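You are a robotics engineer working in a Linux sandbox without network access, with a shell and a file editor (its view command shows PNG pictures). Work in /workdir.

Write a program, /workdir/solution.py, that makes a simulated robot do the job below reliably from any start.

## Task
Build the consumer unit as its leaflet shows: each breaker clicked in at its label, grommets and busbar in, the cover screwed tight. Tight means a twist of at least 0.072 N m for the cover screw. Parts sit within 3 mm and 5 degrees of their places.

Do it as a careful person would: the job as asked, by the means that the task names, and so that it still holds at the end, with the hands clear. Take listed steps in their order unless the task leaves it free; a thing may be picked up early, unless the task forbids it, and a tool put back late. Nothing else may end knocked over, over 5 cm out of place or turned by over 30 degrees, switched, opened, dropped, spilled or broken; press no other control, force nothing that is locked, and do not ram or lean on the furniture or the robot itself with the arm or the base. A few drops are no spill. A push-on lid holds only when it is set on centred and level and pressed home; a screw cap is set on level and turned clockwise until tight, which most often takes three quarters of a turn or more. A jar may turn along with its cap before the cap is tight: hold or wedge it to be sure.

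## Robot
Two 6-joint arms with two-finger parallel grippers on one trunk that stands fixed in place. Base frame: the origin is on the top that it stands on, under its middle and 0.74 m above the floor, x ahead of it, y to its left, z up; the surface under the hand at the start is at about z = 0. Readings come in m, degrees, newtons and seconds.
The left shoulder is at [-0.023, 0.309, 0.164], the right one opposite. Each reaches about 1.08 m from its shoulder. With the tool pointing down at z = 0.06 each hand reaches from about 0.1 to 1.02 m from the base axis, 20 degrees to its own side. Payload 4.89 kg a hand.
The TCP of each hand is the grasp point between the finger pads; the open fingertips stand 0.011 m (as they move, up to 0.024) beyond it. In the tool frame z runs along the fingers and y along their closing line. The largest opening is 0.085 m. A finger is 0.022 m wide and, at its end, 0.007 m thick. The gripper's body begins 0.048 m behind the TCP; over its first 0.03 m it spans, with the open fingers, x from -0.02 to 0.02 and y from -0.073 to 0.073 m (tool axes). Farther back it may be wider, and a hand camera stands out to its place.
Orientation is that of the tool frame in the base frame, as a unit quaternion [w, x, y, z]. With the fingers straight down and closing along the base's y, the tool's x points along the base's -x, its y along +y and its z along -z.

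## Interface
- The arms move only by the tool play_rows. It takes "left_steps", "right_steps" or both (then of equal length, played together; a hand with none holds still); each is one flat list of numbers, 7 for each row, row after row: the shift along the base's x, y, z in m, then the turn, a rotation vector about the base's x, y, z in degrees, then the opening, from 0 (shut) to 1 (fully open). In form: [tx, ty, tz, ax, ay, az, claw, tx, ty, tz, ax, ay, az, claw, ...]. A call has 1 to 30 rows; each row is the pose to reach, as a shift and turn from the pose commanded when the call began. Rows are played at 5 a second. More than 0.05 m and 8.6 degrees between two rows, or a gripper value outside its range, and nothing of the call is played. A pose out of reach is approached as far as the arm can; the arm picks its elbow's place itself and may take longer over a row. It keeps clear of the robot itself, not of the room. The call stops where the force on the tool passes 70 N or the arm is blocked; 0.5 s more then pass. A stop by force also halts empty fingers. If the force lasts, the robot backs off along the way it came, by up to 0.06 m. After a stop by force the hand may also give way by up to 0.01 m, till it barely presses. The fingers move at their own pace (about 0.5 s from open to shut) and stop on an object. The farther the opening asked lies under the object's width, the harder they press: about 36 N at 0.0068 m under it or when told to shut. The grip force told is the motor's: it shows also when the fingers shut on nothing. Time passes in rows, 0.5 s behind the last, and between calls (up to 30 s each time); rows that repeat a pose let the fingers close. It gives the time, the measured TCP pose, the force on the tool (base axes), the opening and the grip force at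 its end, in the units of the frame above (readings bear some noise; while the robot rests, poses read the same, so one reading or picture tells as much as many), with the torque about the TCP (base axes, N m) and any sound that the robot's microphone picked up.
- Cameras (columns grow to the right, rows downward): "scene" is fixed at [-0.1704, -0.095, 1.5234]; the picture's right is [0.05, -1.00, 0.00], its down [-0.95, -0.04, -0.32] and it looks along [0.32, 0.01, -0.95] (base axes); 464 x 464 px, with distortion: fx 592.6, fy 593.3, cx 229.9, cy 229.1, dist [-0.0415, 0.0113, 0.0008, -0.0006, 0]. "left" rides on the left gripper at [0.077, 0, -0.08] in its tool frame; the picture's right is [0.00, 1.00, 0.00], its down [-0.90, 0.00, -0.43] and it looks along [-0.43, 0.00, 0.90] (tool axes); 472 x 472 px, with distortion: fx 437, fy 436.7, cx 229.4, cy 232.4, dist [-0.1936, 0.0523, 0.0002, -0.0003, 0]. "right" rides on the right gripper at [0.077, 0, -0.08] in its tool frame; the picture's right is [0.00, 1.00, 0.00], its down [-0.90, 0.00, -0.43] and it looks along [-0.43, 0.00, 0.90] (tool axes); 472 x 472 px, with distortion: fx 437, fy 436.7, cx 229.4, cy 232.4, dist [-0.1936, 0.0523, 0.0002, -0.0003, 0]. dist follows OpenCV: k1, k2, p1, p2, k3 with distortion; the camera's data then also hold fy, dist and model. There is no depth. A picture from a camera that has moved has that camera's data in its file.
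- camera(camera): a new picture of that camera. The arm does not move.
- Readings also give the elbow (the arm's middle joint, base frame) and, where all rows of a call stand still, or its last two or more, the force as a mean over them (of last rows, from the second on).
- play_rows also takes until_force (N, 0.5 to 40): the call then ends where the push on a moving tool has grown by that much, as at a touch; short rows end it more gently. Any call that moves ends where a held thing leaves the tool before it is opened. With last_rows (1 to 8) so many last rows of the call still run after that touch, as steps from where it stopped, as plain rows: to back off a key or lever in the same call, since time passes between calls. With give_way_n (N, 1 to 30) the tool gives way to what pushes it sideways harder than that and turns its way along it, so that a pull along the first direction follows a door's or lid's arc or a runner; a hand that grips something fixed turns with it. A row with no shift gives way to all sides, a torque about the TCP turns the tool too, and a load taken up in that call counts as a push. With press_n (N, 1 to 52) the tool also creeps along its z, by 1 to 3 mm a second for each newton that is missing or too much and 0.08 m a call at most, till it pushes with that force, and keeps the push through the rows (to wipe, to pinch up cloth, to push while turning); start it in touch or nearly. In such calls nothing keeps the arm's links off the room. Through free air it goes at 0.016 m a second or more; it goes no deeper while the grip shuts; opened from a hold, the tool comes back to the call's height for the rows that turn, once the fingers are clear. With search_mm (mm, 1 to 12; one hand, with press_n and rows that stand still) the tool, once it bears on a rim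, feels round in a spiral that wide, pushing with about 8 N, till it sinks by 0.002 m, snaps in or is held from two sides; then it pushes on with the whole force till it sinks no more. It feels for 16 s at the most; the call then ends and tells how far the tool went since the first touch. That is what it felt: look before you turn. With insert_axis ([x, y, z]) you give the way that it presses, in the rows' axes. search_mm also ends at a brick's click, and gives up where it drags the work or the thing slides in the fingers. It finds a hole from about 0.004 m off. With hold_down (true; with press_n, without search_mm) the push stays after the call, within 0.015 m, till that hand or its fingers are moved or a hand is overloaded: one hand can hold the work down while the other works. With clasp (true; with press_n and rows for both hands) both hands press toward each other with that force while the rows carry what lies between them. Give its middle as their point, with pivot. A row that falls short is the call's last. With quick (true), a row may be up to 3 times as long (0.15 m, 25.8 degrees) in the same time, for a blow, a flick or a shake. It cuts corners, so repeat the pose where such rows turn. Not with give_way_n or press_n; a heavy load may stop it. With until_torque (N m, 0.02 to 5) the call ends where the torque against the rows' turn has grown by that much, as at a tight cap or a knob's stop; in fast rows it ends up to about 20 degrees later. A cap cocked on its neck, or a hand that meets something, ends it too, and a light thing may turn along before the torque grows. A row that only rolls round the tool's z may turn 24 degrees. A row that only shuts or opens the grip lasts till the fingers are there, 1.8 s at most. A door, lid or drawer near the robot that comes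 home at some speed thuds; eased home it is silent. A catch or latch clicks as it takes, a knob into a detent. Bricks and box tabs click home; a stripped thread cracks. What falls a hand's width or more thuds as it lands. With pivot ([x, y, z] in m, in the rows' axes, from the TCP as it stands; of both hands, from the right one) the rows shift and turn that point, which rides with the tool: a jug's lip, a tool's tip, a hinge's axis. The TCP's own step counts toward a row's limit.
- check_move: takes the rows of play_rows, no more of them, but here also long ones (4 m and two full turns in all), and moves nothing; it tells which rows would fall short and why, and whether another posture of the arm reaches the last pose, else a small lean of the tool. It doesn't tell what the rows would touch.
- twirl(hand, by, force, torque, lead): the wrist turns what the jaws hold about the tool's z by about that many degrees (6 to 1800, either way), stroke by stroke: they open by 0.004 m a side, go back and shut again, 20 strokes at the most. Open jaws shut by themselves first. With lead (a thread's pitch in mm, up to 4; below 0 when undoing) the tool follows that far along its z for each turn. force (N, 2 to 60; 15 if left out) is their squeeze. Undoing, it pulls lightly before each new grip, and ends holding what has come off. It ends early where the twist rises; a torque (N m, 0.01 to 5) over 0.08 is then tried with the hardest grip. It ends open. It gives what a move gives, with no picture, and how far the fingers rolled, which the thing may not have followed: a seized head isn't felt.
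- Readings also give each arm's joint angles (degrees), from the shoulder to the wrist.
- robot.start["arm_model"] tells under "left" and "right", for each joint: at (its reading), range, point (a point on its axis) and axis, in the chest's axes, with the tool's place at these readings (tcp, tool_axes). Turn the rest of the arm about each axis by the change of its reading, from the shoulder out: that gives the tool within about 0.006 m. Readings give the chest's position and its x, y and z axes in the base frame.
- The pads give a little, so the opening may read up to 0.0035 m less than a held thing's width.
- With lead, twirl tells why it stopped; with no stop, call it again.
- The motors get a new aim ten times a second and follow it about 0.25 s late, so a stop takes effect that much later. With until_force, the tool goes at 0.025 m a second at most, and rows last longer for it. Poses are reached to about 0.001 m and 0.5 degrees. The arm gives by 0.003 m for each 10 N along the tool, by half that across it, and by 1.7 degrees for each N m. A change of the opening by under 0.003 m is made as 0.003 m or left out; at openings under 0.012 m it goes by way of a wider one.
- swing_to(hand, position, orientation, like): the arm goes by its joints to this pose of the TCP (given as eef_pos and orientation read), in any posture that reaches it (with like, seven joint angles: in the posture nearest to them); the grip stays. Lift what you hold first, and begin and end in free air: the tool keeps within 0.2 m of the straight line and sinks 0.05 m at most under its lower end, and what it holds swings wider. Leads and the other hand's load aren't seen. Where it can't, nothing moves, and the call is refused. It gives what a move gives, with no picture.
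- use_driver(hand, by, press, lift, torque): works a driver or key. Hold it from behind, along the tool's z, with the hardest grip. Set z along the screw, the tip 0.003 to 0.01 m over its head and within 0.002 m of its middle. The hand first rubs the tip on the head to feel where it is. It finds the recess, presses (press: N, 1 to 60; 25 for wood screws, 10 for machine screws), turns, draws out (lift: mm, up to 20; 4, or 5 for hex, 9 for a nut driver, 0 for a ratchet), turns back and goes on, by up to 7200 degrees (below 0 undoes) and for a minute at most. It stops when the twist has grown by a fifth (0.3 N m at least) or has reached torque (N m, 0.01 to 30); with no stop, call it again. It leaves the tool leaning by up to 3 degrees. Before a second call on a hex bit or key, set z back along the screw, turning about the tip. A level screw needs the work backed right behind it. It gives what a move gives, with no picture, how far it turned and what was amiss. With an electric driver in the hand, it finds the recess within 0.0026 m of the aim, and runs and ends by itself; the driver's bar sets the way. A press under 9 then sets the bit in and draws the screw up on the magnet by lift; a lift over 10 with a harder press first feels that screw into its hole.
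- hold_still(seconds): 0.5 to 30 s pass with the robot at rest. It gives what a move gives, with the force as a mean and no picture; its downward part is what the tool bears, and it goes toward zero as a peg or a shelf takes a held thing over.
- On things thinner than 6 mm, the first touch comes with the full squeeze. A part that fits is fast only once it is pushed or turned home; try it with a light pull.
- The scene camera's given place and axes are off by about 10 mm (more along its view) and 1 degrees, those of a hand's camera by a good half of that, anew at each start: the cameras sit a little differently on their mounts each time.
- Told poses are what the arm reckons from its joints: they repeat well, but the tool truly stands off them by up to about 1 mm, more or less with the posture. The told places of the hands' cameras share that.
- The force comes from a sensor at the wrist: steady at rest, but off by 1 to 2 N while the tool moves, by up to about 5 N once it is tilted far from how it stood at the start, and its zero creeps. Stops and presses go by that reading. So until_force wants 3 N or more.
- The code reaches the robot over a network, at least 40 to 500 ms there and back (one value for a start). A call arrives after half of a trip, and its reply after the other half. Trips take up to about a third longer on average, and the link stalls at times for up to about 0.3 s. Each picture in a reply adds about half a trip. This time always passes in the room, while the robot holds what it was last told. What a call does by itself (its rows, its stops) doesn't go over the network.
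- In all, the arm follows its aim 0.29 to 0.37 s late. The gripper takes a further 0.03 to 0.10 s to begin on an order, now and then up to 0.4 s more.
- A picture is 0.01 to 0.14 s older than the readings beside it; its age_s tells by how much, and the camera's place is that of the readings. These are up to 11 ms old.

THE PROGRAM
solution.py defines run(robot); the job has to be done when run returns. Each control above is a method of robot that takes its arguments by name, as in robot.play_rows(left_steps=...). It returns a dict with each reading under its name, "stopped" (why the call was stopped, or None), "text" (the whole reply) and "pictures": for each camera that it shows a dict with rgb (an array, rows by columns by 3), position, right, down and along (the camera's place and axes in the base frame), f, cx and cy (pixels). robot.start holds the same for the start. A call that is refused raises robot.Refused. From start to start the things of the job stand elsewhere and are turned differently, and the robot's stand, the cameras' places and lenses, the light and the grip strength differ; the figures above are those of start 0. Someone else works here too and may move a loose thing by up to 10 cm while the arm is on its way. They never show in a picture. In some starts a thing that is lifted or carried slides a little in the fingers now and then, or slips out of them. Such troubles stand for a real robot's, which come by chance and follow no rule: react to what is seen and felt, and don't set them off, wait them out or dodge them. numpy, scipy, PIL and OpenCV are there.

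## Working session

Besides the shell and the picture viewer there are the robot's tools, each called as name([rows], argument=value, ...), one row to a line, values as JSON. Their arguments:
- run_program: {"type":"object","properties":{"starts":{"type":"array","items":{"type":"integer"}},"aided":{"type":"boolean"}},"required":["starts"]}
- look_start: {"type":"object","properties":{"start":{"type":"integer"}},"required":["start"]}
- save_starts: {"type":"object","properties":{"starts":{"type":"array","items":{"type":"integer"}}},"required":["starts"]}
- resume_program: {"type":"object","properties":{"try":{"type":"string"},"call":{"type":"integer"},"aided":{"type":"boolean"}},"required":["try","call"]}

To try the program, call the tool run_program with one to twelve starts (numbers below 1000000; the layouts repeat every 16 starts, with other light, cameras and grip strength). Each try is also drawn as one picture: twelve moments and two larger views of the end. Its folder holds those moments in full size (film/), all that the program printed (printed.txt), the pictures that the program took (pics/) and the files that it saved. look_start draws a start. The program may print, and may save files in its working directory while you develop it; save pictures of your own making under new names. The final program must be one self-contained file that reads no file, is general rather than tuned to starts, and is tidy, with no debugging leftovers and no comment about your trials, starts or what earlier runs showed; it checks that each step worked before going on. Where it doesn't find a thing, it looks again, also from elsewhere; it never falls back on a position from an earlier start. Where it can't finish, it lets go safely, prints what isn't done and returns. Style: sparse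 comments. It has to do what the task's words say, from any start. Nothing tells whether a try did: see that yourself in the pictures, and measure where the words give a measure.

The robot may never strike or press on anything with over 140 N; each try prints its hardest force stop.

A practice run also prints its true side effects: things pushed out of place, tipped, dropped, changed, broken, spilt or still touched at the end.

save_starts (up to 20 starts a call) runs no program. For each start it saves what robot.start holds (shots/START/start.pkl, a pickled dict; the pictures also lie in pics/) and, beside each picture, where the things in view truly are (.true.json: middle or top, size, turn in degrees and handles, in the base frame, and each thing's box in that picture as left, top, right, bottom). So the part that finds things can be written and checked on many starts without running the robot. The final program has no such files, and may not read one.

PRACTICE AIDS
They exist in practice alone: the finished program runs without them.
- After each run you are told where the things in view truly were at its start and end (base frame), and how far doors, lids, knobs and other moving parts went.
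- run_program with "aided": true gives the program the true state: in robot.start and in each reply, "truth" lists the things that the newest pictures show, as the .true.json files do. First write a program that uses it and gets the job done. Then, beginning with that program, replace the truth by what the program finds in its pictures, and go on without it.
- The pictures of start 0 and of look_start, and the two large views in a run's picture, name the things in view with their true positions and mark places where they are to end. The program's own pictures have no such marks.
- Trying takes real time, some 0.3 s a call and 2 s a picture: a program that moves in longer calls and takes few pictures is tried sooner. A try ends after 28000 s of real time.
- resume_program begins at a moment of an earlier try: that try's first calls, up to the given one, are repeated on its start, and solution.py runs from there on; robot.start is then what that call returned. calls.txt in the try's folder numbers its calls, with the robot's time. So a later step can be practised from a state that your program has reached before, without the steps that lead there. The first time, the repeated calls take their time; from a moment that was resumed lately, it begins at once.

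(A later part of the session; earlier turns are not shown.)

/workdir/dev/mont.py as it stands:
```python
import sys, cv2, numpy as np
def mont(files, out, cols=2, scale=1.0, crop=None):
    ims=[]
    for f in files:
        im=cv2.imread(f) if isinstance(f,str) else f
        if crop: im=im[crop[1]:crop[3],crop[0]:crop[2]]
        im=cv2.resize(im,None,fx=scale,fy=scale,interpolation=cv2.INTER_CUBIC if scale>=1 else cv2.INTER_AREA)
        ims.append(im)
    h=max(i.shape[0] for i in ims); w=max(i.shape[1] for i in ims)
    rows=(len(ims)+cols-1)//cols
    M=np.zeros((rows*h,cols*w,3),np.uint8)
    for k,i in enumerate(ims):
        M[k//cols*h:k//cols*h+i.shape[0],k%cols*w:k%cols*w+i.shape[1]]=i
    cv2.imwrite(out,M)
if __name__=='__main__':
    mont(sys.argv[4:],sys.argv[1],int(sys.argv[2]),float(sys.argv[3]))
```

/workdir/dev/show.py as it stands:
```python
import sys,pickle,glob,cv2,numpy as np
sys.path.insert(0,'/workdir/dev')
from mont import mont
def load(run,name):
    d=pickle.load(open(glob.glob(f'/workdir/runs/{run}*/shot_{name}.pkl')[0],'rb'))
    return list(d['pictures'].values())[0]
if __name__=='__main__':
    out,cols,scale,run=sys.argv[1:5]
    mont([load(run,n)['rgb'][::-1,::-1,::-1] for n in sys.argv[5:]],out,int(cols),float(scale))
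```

View /workdir/v/a.png

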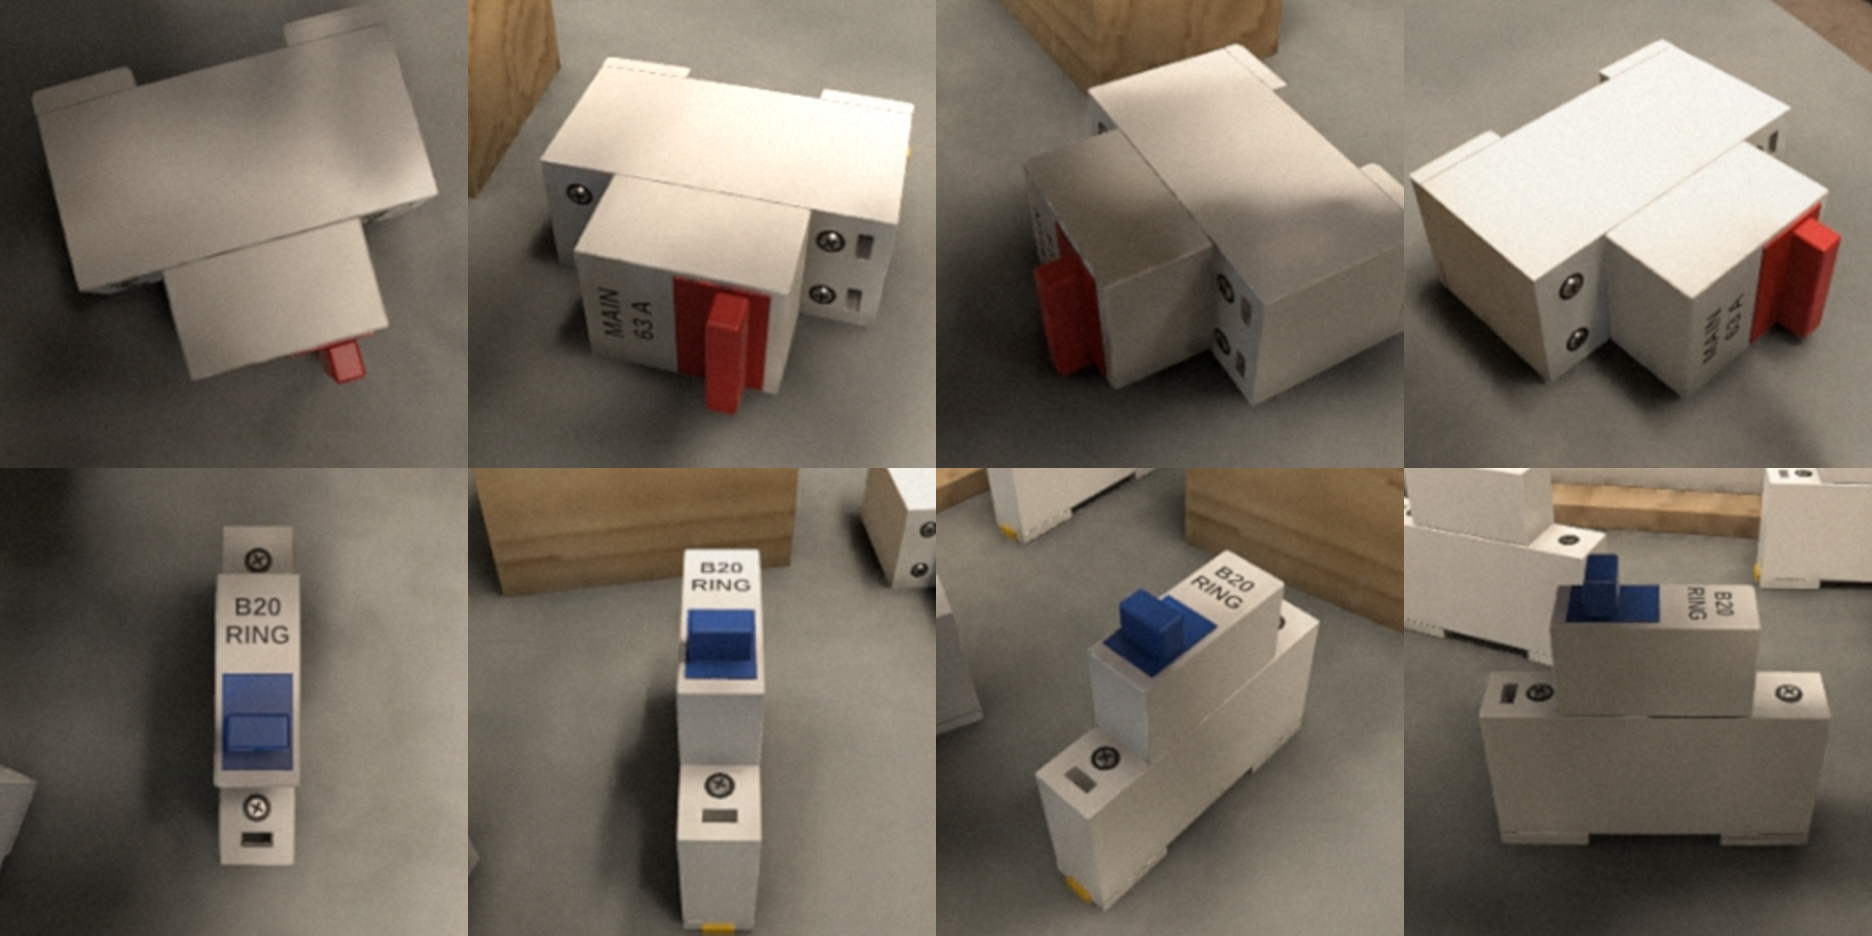

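View /workdir/v/b.png

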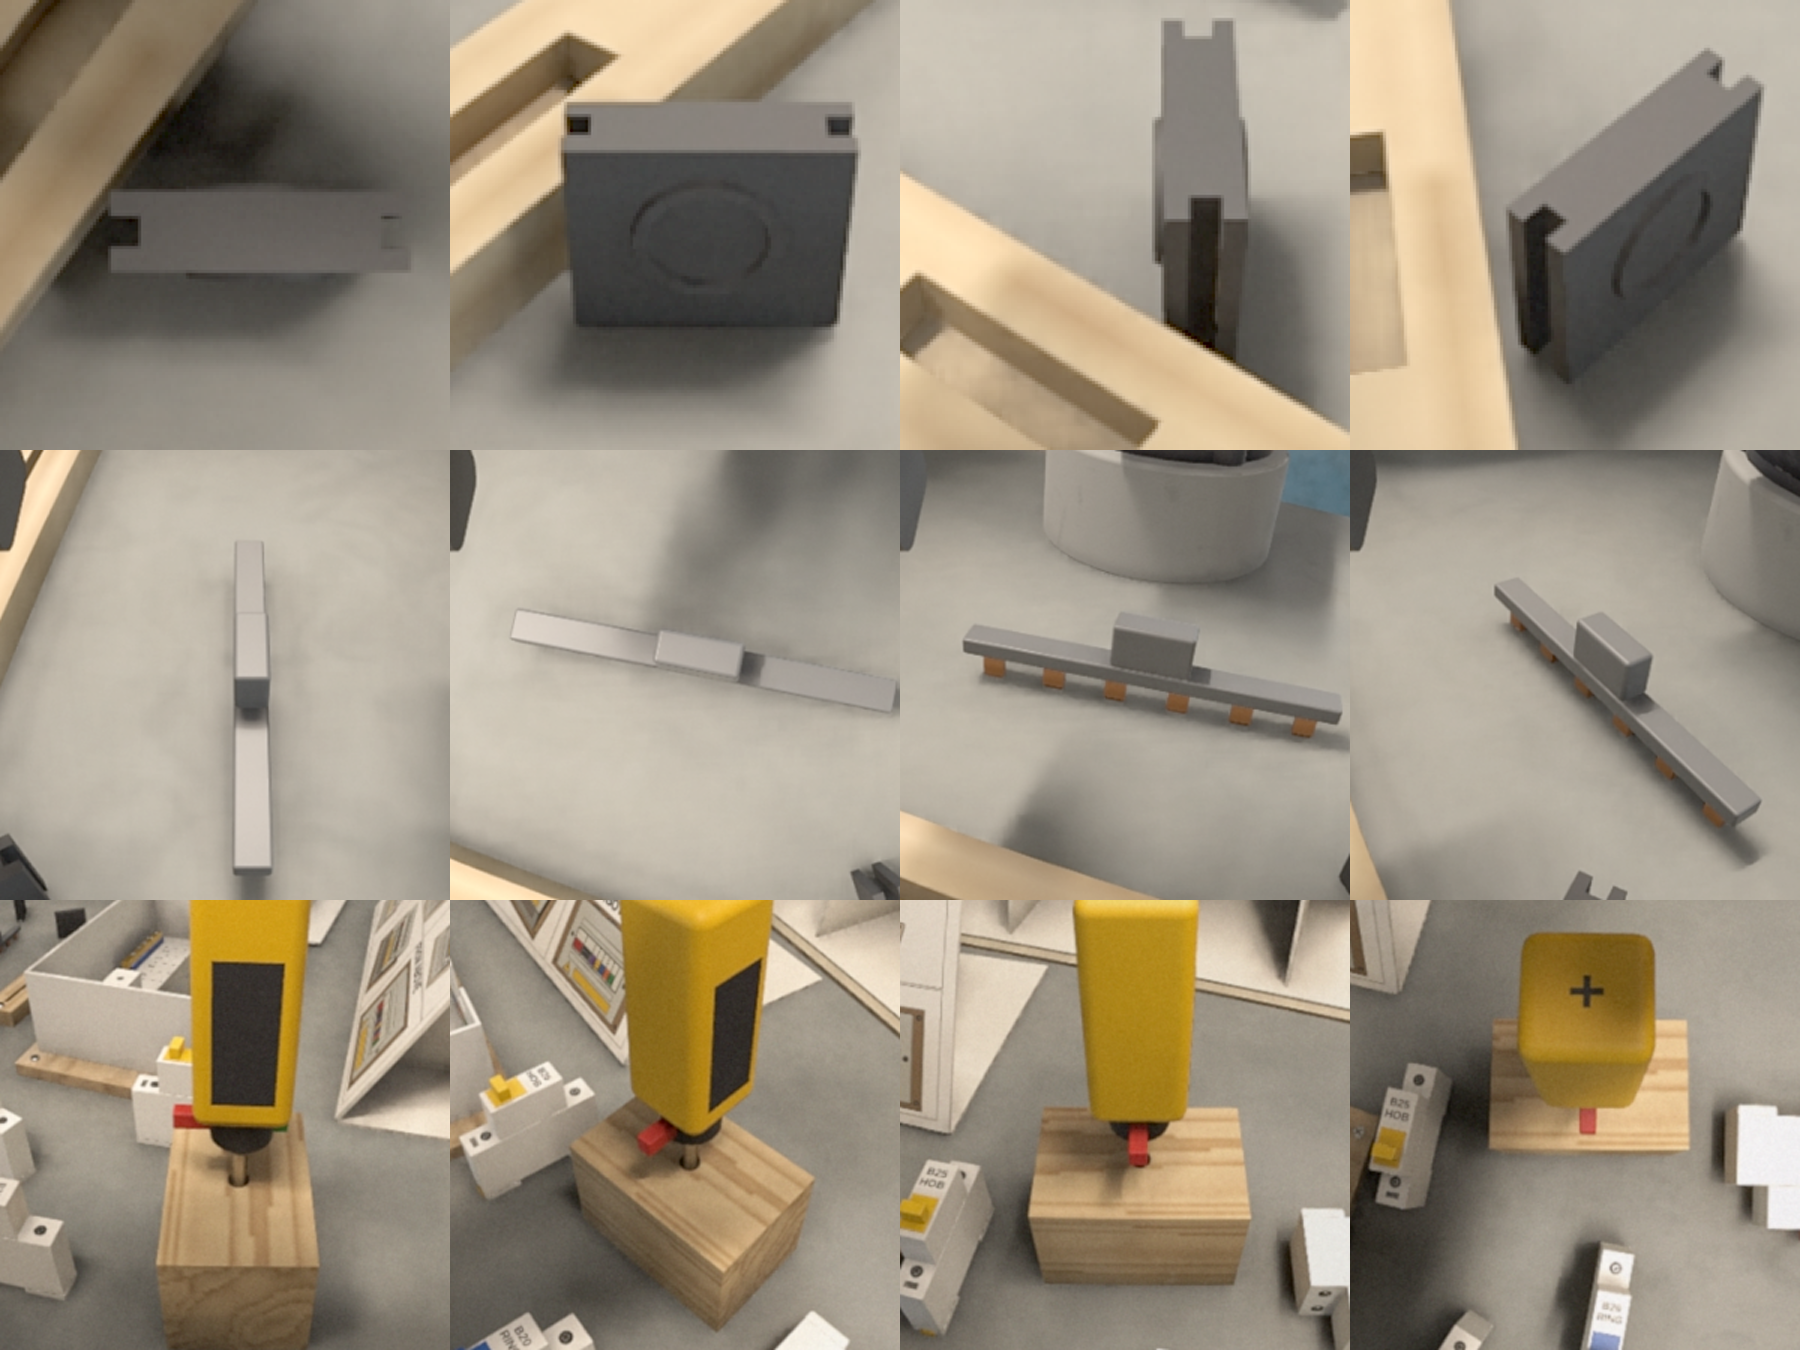

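```bash
cd /workdir; cat > dev/vis0.py <<'E'
import sys,pickle,glob,cv2,numpy as np
sys.path.insert(0,'/workdir/dev')
from show import load
from mont import mont
from scipy.spatial.transform import Rotation as Rot
from scipy.optimize import least_squares
class V:
    def __init__(s,p,cal=np.zeros(6)):
        s.rgb=p['rgb']; s.K=np.array([[p['f'],0,p['cx']],[0,p['fy'],p['cy']],[0,0,1.]]); s.d=np.array(p['dist'],float)
        R=np.c_[p['right'],p['down'],p['along']]; u,_,vt=np.linalg.svd(R); s.R0=u@vt; s.p0=np.array(p['position']); s.set(cal)
    def set(s,c):
        s.R=s.R0@Rot.from_rotvec(c[3:]).as_matrix(); s.p=s.p0+s.R0@c[:3]; return s
    def proj(s,P):
        c=(np.asarray(P)-s.p)@s.R; x=c[...,0]/c[...,2]; y=c[...,1]/c[...,2]; r=x*x+y*y; k1,k2,p1,p2,k3=s.d
        f=1+r*(k1+r*(k2+r*k3))
        return np.stack([s.K[0,0]*(x*f+2*p1*x*y+p2*(r+2*x*x))+s.K[0,2], s.K[1,1]*(y*f+p1*(r+2*y*y)+2*p2*x*y)+s.K[1,2]],-1)
    def norm(s,uv):
        n=cv2.undistortPointsIter(np.array(uv,float).reshape(-1,1,2),s.K,s.d,None,None,(3,30,1e-9)).reshape(-1,2)
        return np.c_[n,np.ones(len(n))]
    def ortho(s,o,ex,ey,w,h,res):
        """picture of the plane through o; ex to the right, ey up"""
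        X,Y=np.meshgrid((np.arange(int(w/res))+.5)*res-w/2,h/2-(np.arange(int(h/res))+.5)*res)
        uv=s.proj(np.array(o)+X[...,None]*np.array(ex)+Y[...,None]*np.array(ey)).astype(np.float32)
        return cv2.remap(s.rgb,uv[...,0],uv[...,1],cv2.INTER_CUBIC)
E
cat > dev/cal0.py <<'E'
from vis0 import *
sift=cv2.SIFT_create(contrastThreshold=0.015)
out={}
for hand,names in (('L',[('004','Lbox%d'%k) for k in range(9)]+[('004','Lcov%d'%k) for k in range(5)]+[('003','%03d'%k) for k in range(10)]),('R',[('004','Rbox%d'%k) for k in range(8)]+[('004','Rsock%d'%k) for k in range(5)]+[('004','Rdrv%d'%k) for k in range(4)])):
    vs=[V(load(*n)) for n in names]
    F=[]
    for v in vs:
        k,d=sift.detectAndCompute(cv2.cvtColor(v.rgb,cv2.COLOR_RGB2GRAY),None)
        F.append((v.norm([q.pt for q in k]),d))
    M=[]
    bf=cv2.BFMatcher()
    for i in range(len(vs)):
        for j in range(i):
            m=[a for a,b in bf.knnMatch(F[i][1],F[j][1],k=2) if a.distance<0.65*b.distance]
            if len(m)>10: M.append((i,j,F[i][0][[a.queryIdx for a in m]],F[j][0][[a.trainIdx for a in m]]))
    def res(c):
        for v in vs: v.set(c)
        r=[]
        for i,j,a,b in M:
            A=a@vs[i].R.T; B=b@vs[j].R.T; t=vs[i].p-vs[j].p
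            na=np.cross(t,B); nb=np.cross(t,A)
            r.append(437*(A*na).sum(1)/np.sqrt(((na@vs[i].R)[:,:2]**2).sum(1)+((nb@vs[j].R)[:,:2]**2).sum(1)))
        return np.concatenate(r)
    c=np.zeros(6)
    for fs in (5,1,0.3):
        c=least_squares(res,c,loss='cauchy',f_scale=fs,x_scale=[.001]*3+[.003]*3).x
    r=res(c); print(hand,np.round(c[:3]*1000,2),np.round(np.degrees(c[3:]),3),len(r),np.median(abs(r)))
    out[hand]=c
pickle.dump(out,open('cal0.pkl','wb'))
E
cd dev; python3 cal0.py
```

```text
L [ 1.47 -0.86 -3.61] [-0.13   0.373 -0.298] 9913 1.6759960741947264
R [ 0.22 -1.78  1.51] [0.375 0.244 0.023] 3089 1.1478023368734322
```

```bash
cd /workdir/dev; cat >> cal0.py <<'E'
    k=0; o=[]
    for i,j,a,b in M:
        q=r[k:k+len(a)]; k+=len(a); g=q[abs(q)<3]
        if len(g)>25: o.append(f'{names[i][1]}-{names[j][1]} n{len(a)} in{len(g)} med{np.median(g):.2f} mad{np.median(abs(g-np.median(g))):.2f}')
    print(' | '.join(o[:30]))
E
python3 cal0.py
```

```text
  File "/workdir/dev/cal0.py", line 30
    k=0; o=[]
IndentationError: unexpected indent
```

```bash
cd /workdir/dev; python3 - <<'E'
s=open('cal0.py').read().replace("pickle.dump(out,open('cal0.pkl','wb'))\n","")+"pickle.dump(out,open('cal0.pkl','wb'))\n"
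open('cal0.py','w').write(s)
E
python3 cal0.py
```

```text
L [ 1.47 -0.86 -3.61] [-0.13   0.373 -0.298] 9913 1.6759960741947264
Lbox1-Lbox0 n70 in47 med-0.51 mad0.15 | Lbox2-Lbox0 n99 in62 med-0.06 mad0.18 | Lbox2-Lbox1 n62 in34 med-0.07 mad0.17 | Lbox3-Lbox0 n78 in47 med0.08 mad0.22 | Lbox3-Lbox2 n80 in60 med-0.01 mad0.22 | Lbox4-Lbox0 n47 in27 med0.23 mad0.25 | Lbox4-Lbox2 n46 in31 med-0.09 mad0.22 | Lbox4-Lbox3 n76 in51 med-0.04 mad0.25 | Lbox5-Lbox0 n49 in34 med0.28 mad0.21 | Lbox5-Lbox4 n69 in55 med-0.06 mad0.22 | Lbox6-Lbox3 n75 in57 med-0.05 mad0.17 | Lbox6-Lbox4 n48 in30 med-0.12 mad0.33 | Lbox7-Lbox0 n101 in68 med0.09 mad0.12 | Lbox7-Lbox1 n57 in37 med-0.03 mad0.13 | Lbox7-Lbox2 n48 in38 med0.27 mad0.18 | Lbox7-Lbox4 n63 in34 med0.10 mad0.19 | Lbox7-Lbox5 n43 in27 med0.03 mad0.18 | Lbox8-Lbox0 n46 in31 med0.24 mad0.14 | Lbox8-Lbox5 n43 in30 med-0.27 mad0.18 | Lbox8-Lbox7 n59 in47 med0.27 mad0.16 | Lcov2-Lcov0 n90 in59 med0.34 mad0.09 | Lcov2-Lcov1 n69 in46 med-0.38 mad0.20 | Lcov3-Lcov0 n90 in73 med-0.10 mad0.11 | Lcov3-Lcov1 n54 in32 med-0.26 mad0.09 | Lcov3-Lcov2 n108 in95 med-0.02 mad0.18 | Lcov4-Lcov0 n107 in94 med-0.16 mad0.09 | Lcov4-Lcov1 n44 in31 med0.14 mad0.14 | Lcov4-Lcov2 n95 in76 med0.17 mad0.12 | Lcov4-Lcov3 n120 in99 med-0.02 mad0.12 | 000-Lbox0 n99 in47 med-0.05 mad0.16
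R [ 0.22 -1.78  1.51] [0.375 0.244 0.023] 3089 1.1478023368734322
Rbox1-Rbox0 n89 in63 med-0.04 mad0.19 | Rbox2-Rbox0 n121 in100 med0.03 mad0.17 | Rbox2-Rbox1 n100 in69 med-0.19 mad0.13 | Rbox3-Rbox0 n60 in41 med0.23 mad0.16 | Rbox3-Rbox2 n87 in67 med0.15 mad0.21 | Rbox4-Rbox0 n57 in40 med0.18 mad0.16 | Rbox4-Rbox1 n48 in31 med0.09 mad0.26 | Rbox4-Rbox2 n53 in33 med0.11 mad0.20 | Rbox4-Rbox3 n93 in62 med-0.04 mad0.27 | Rbox5-Rbox0 n72 in52 med0.00 mad0.34 | Rbox5-Rbox2 n55 in42 med-0.00 mad0.22 | Rbox5-Rbox3 n73 in36 med0.06 mad0.17 | Rbox5-Rbox4 n88 in76 med-0.04 mad0.18 | Rbox6-Rbox0 n43 in26 med-0.21 mad0.25 | Rbox6-Rbox2 n58 in41 med-0.37 mad0.25 | Rbox6-Rbox3 n113 in85 med-0.28 mad0.19 | Rbox6-Rbox4 n48 in28 med0.06 mad0.26 | Rbox7-Rbox0 n115 in87 med-0.05 mad0.20 | Rbox7-Rbox1 n95 in79 med-0.00 mad0.16 | Rbox7-Rbox2 n89 in72 med-0.07 mad0.21 | Rbox7-Rbox3 n52 in29 med0.12 mad0.20 | Rbox7-Rbox4 n46 in28 med0.23 mad0.29 | Rbox7-Rbox6 n53 in28 med-0.31 mad0.26 | Rsock4-Rsock0 n52 in47 med-0.04 mad0.07 | Rdrv2-Rbox1 n55 in43 med-0.27 mad0.15 | Rdrv2-Rdrv1 n48 in28 med-0.02 mad0.32
```

```bash
cd /workdir/dev; cat >> vis0.py <<'E'
CAL=pickle.load(open('/workdir/dev/cal0.pkl','rb'))
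def W(n,run='004'): return V(load(run,n),CAL[n[0] if run=='004' else 'L'])
def rz(d): return Rot.from_euler('z', d, degrees=True).as_matrix()
def ticks(im,w,h,res,step=0.01,gam=1.0):
    im=np.ascontiguousarray((255*(im[...,::-1]/255.)**gam).astype(np.uint8)); o=im.copy()
    for k in range(-30,31):
        x=int(round((w/2+k*step)/res-.5)); y=int(round((h/2-k*step)/res-.5))
        cv2.line(o,(x,0),(x,o.shape[0]),(255,255,0),1); cv2.line(o,(0,y),(o.shape[1],y),(255,255,0),1)
    im=cv2.addWeighted(im,.75,o,.25,0)
    for k in range(-30,31):
        x=int(round((w/2+k*step)/res-.5)); y=int(round((h/2-k*step)/res-.5))
        cv2.putText(im,'%g'%round(k*step*1000),(x+1,10),0,.35,(0,0,255),1); cv2.putText(im,'%g'%round(k*step*1000),(0,y-1),0,.35,(0,0,255),1)
    return im
E
python3 - <<'E'
from vis0 import *
vs=[W('Lbox%d'%k) for k in range(9)]
ex,ey=[0,-1,0],[1,0,0]
def mean(z,res=0.0005):
    return np.mean([v.ortho([0.36,-0.01,z],ex,ey,0.3,0.2,res).astype(np.float32) for v in vs],0)
for z in np.arange(0,0.09,0.002):
    m=mean(z).mean(2); g=np.hypot(cv2.Sobel(m,5,1,0),cv2.Sobel(m,5,0,1))
    print('%.0f:%.0f'%(z*1000,(g**2).mean()),end=' ')
E
```

```text
0:629 2:616 4:621 6:646 8:689 10:727 12:802 14:1056 16:1074 18:996 20:1040 22:1053 24:971 26:993 28:1037 30:971 32:896 34:847 36:823 38:778 40:733 42:733 44:776 46:826 48:857 50:852 52:890 54:973 56:937 58:905 60:878 62:874 64:867 66:874 68:828 70:833 72:830 74:860 76:955 78:1193 80:1859 82:2939 84:2156 86:1279 88:950 
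```

```bash
cd /workdir/dev; python3 - <<'E'
from vis0 import *
vs=[W('Lbox%d'%k) for k in range(9)]
ex,ey=[0,-1,0],[1,0,0]
res=0.0003
def mean(z):
    return np.median([v.ortho([0.36,0.0,z],ex,ey,0.28,0.19,res).astype(np.float32) for v in vs],0)
a=[ticks(mean(z),.28,.19,res) for z in (0.082,0.0215,0.014,0.010)]
mont(a,'../v/a.png',2,1)
E
```

```text
(no output)
```

View /workdir/v/a.png

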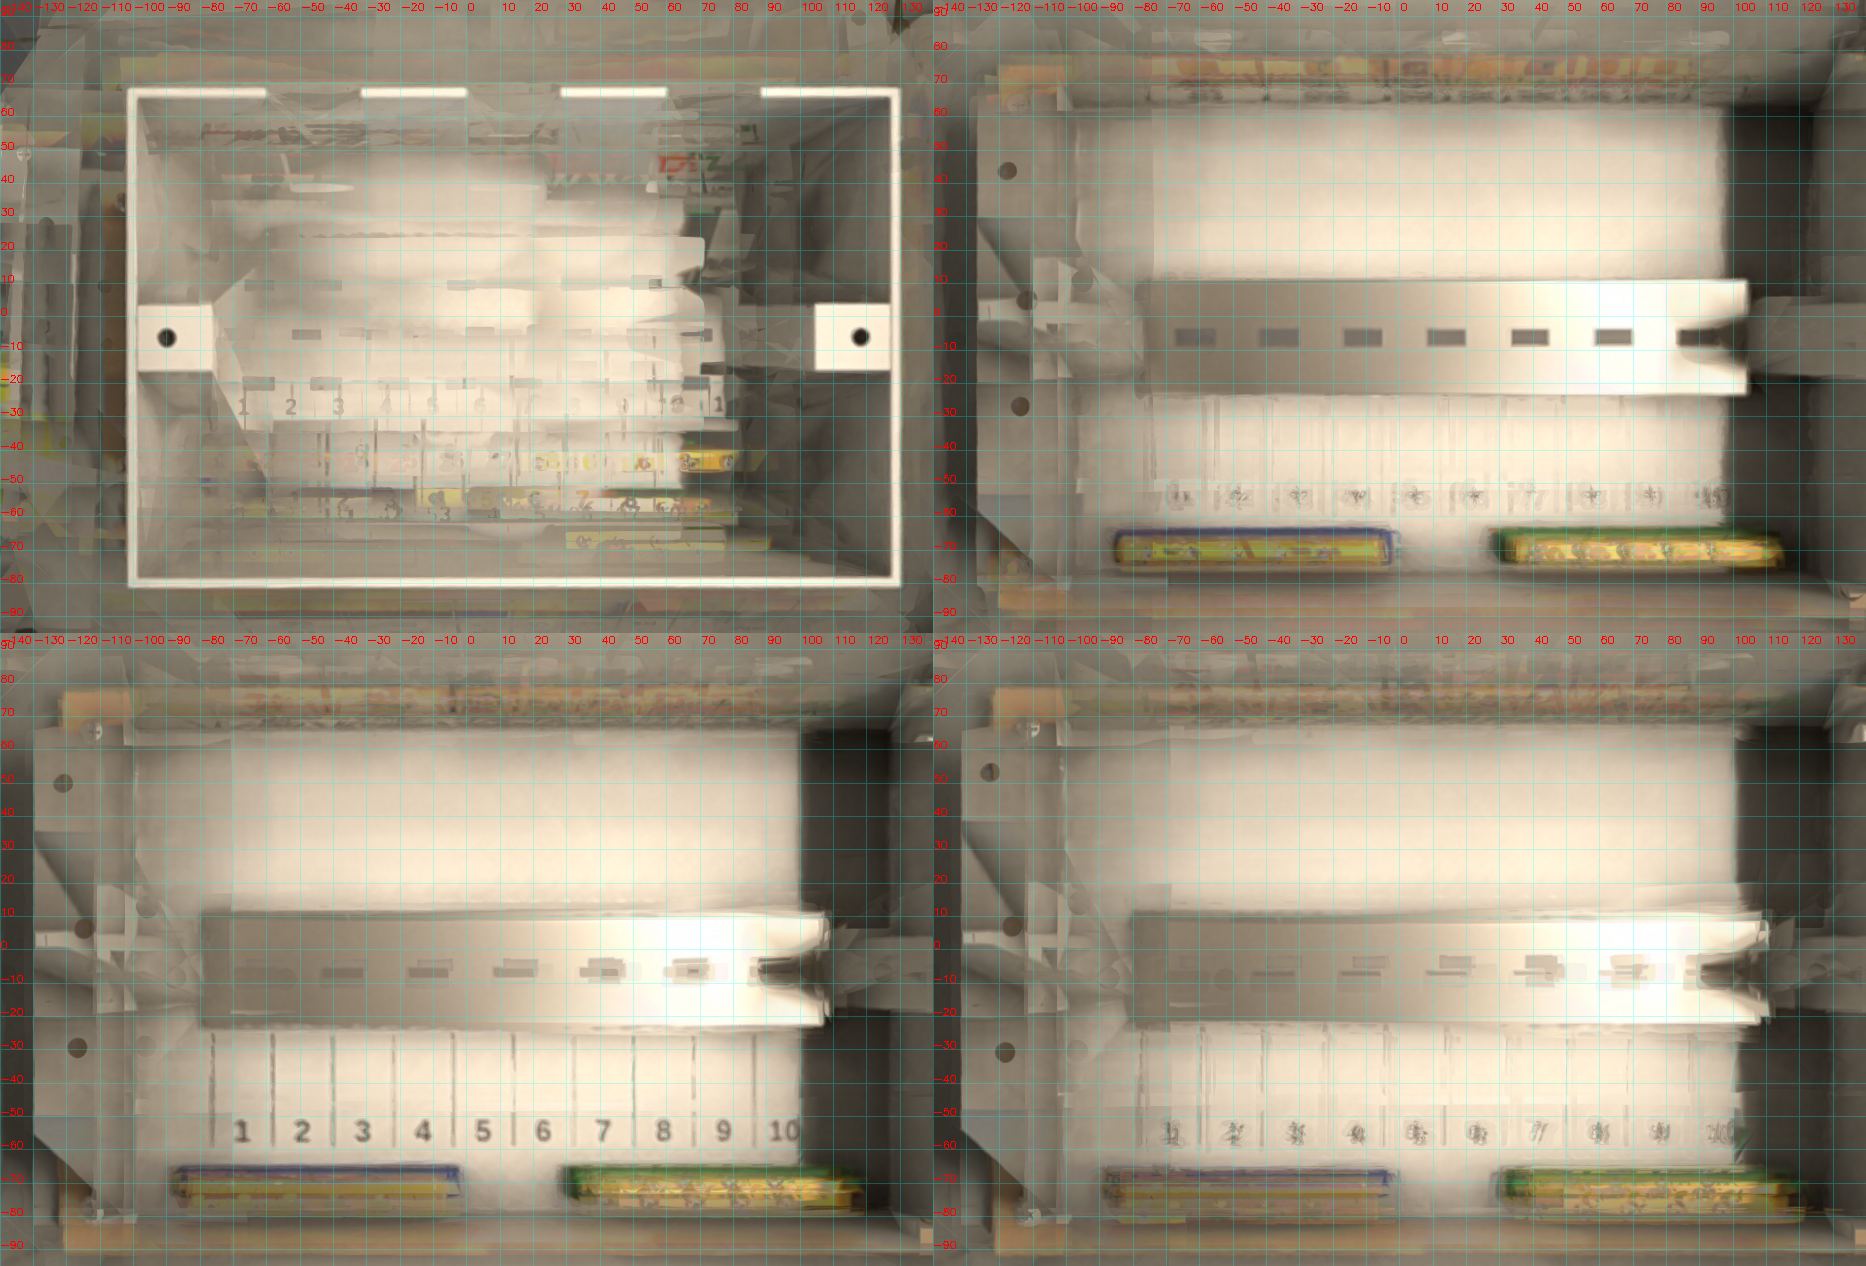

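```bash
cd /workdir/dev; python3 - <<'E'
from vis0 import *
def o(n,c,yaw,org,ex,ey,w,h,res,gam=.8,run='004',step=0.01):
    R=rz(yaw); return ticks(W(n,run).ortho(np.array(c)+R@np.array(org)/1000,R@ex,R@ey,w,h,res),w,h,res,step,gam)
X,Y,Z=np.eye(3)
c=[0.371,-0.32,0]
a=[o('Rsock3',c,-82,[9,0,40],Y,Z,.1,.1,.00016),
   o('Rsock0',c,-82,[0,0,72],X,Y,.1,.1,.00016),
   o('Rsock0',c,-82,[0,0,48],X,Y,.1,.1,.00016),
   o('Rmain0',[0.485,-0.407,0],166,[0,0,36],Y,-X,.1,.1,.00016),
   o('Lgrom1',[0.175,0.102,0],36,[0,4.5,15],-X,Z,.05,.05,.00008,.5,step=.005),
   o('Lbus2',[0.121,0.03,0],97,[0,-4.5,15],X,Z,.12,.12,.000192,.6),
]
mont(a,'../v/a.png',3,1)
E
```

```text
(no output)
```

View /workdir/v/a.png

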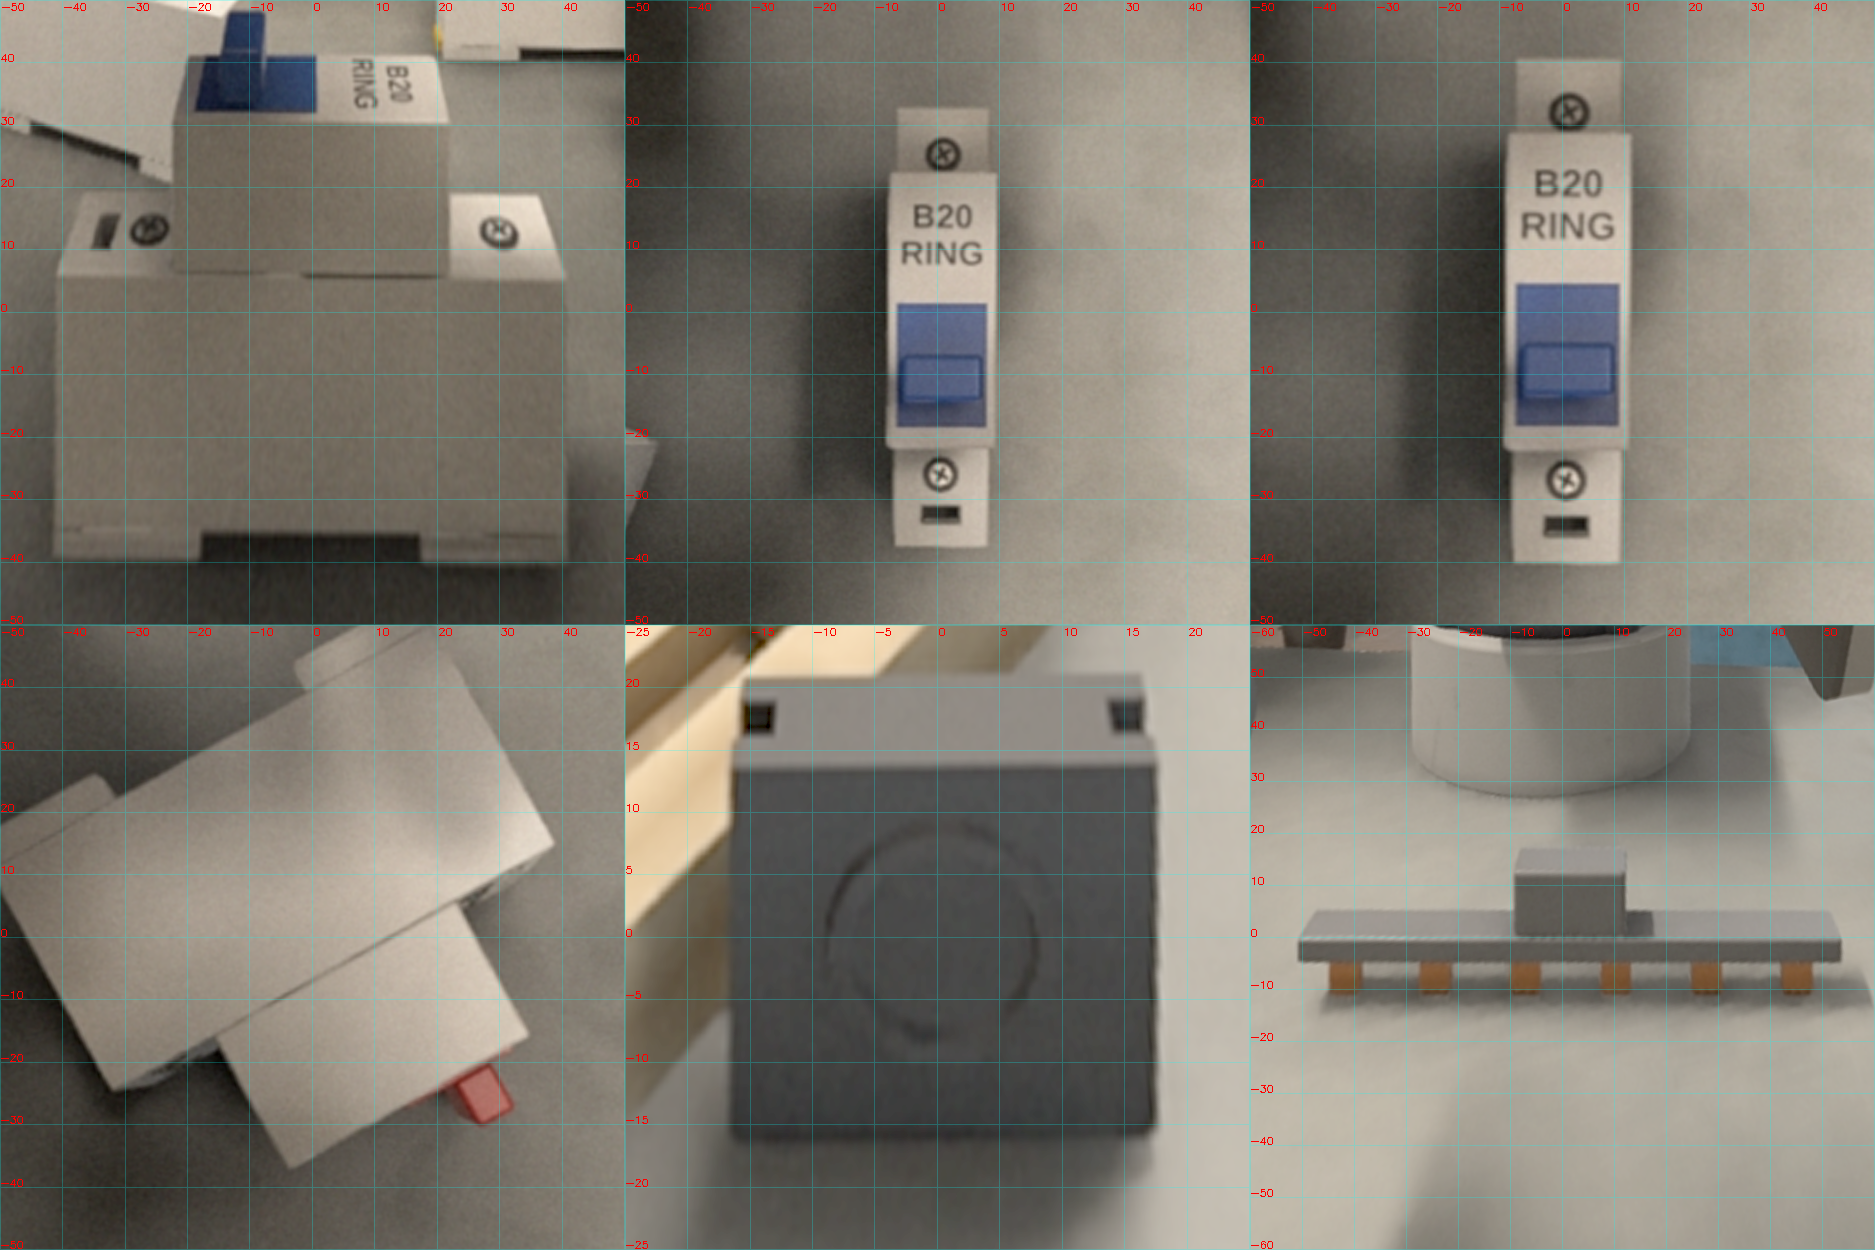

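```bash
cd /workdir/dev; python3 - <<'E'
from vis0 import *
def o(ns,c,yaw,org,ex,ey,w,h,res,gam=.8,run='004',step=0.01):
    R=rz(yaw); return ticks(np.median([W(n,run).ortho(np.array(c)+R@np.array(org)/1000,R@ex,R@ey,w,h,res) for n in ns],0),w,h,res,step,gam)
X,Y,Z=np.eye(3)
c=[0.376,0.268,0]
vs=[W('Lcov%d'%k) for k in range(5)]
for z in np.arange(0,0.032,0.001):
    m=np.mean([v.ortho([0.376,0.268,z],[0,-1,0],[1,0,0],.24,.16,.0005) for v in vs],0).mean(2).astype(np.float32); g=np.hypot(cv2.Sobel(m,5,1,0),cv2.Sobel(m,5,0,1))
    print('%.0f:%.0f'%(z*1000,(g**2).mean()),end=' ')
C=['Lcov%d'%k for k in range(5)]
a=[o(C,c,-92,[0,0,3],X,Y,.26,.18,.0003,1.3),o(C,c,-92,[0,0,25],X,Y,.26,.18,.0003,1.3)]
mont(a,'../v/a.png',2,1)
c=[0.493,-0.271,0]
b=[o(['Rdrv0'],c,-72,[0,0,130],Y,Z,.12,.24,.0004),o(['Rdrv2'],c,-72,[0,0,130],X,Z,.12,.24,.0004),o(['Rdrv3'],c,-72,[0,0,70],X,Y,.12,.24,.0004)]
mont(b,'../v/b.png',3,1)
b=[load('004','Rfing%d'%k)['rgb'][236:,:,::-1] for k in range(4)]
mont([(255*(i/255.)**.6).astype(np.uint8) for i in b],'../v/c.png',2,1)
A=cv2.imread('../v/a.png');B=cv2.imread('../v/b.png');Cc=cv2.imread('../v/c.png')
M=np.zeros((1200,1850,3),np.uint8); M[:A.shape[0],:A.shape[1]]=A; M[600:600+B.shape[0],:B.shape[1]]=B; M[600:600+Cc.shape[0],900:900+Cc.shape[1]]=Cc
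cv2.imwrite('../v/a.png',M)
E
```

```text
0:1790 1:1953 2:2130 3:2343 4:2637 5:3071 6:3702 7:4489 8:5182 9:5255 10:4351 11:3185 12:2500 13:2279 14:2216 15:2120 16:2003 17:1909 18:1843 19:1813 20:1804 21:1809 22:1814 23:1795 24:1743 25:1679 26:1608 27:1537 28:1489 29:1458 30:1422 31:1385 
```

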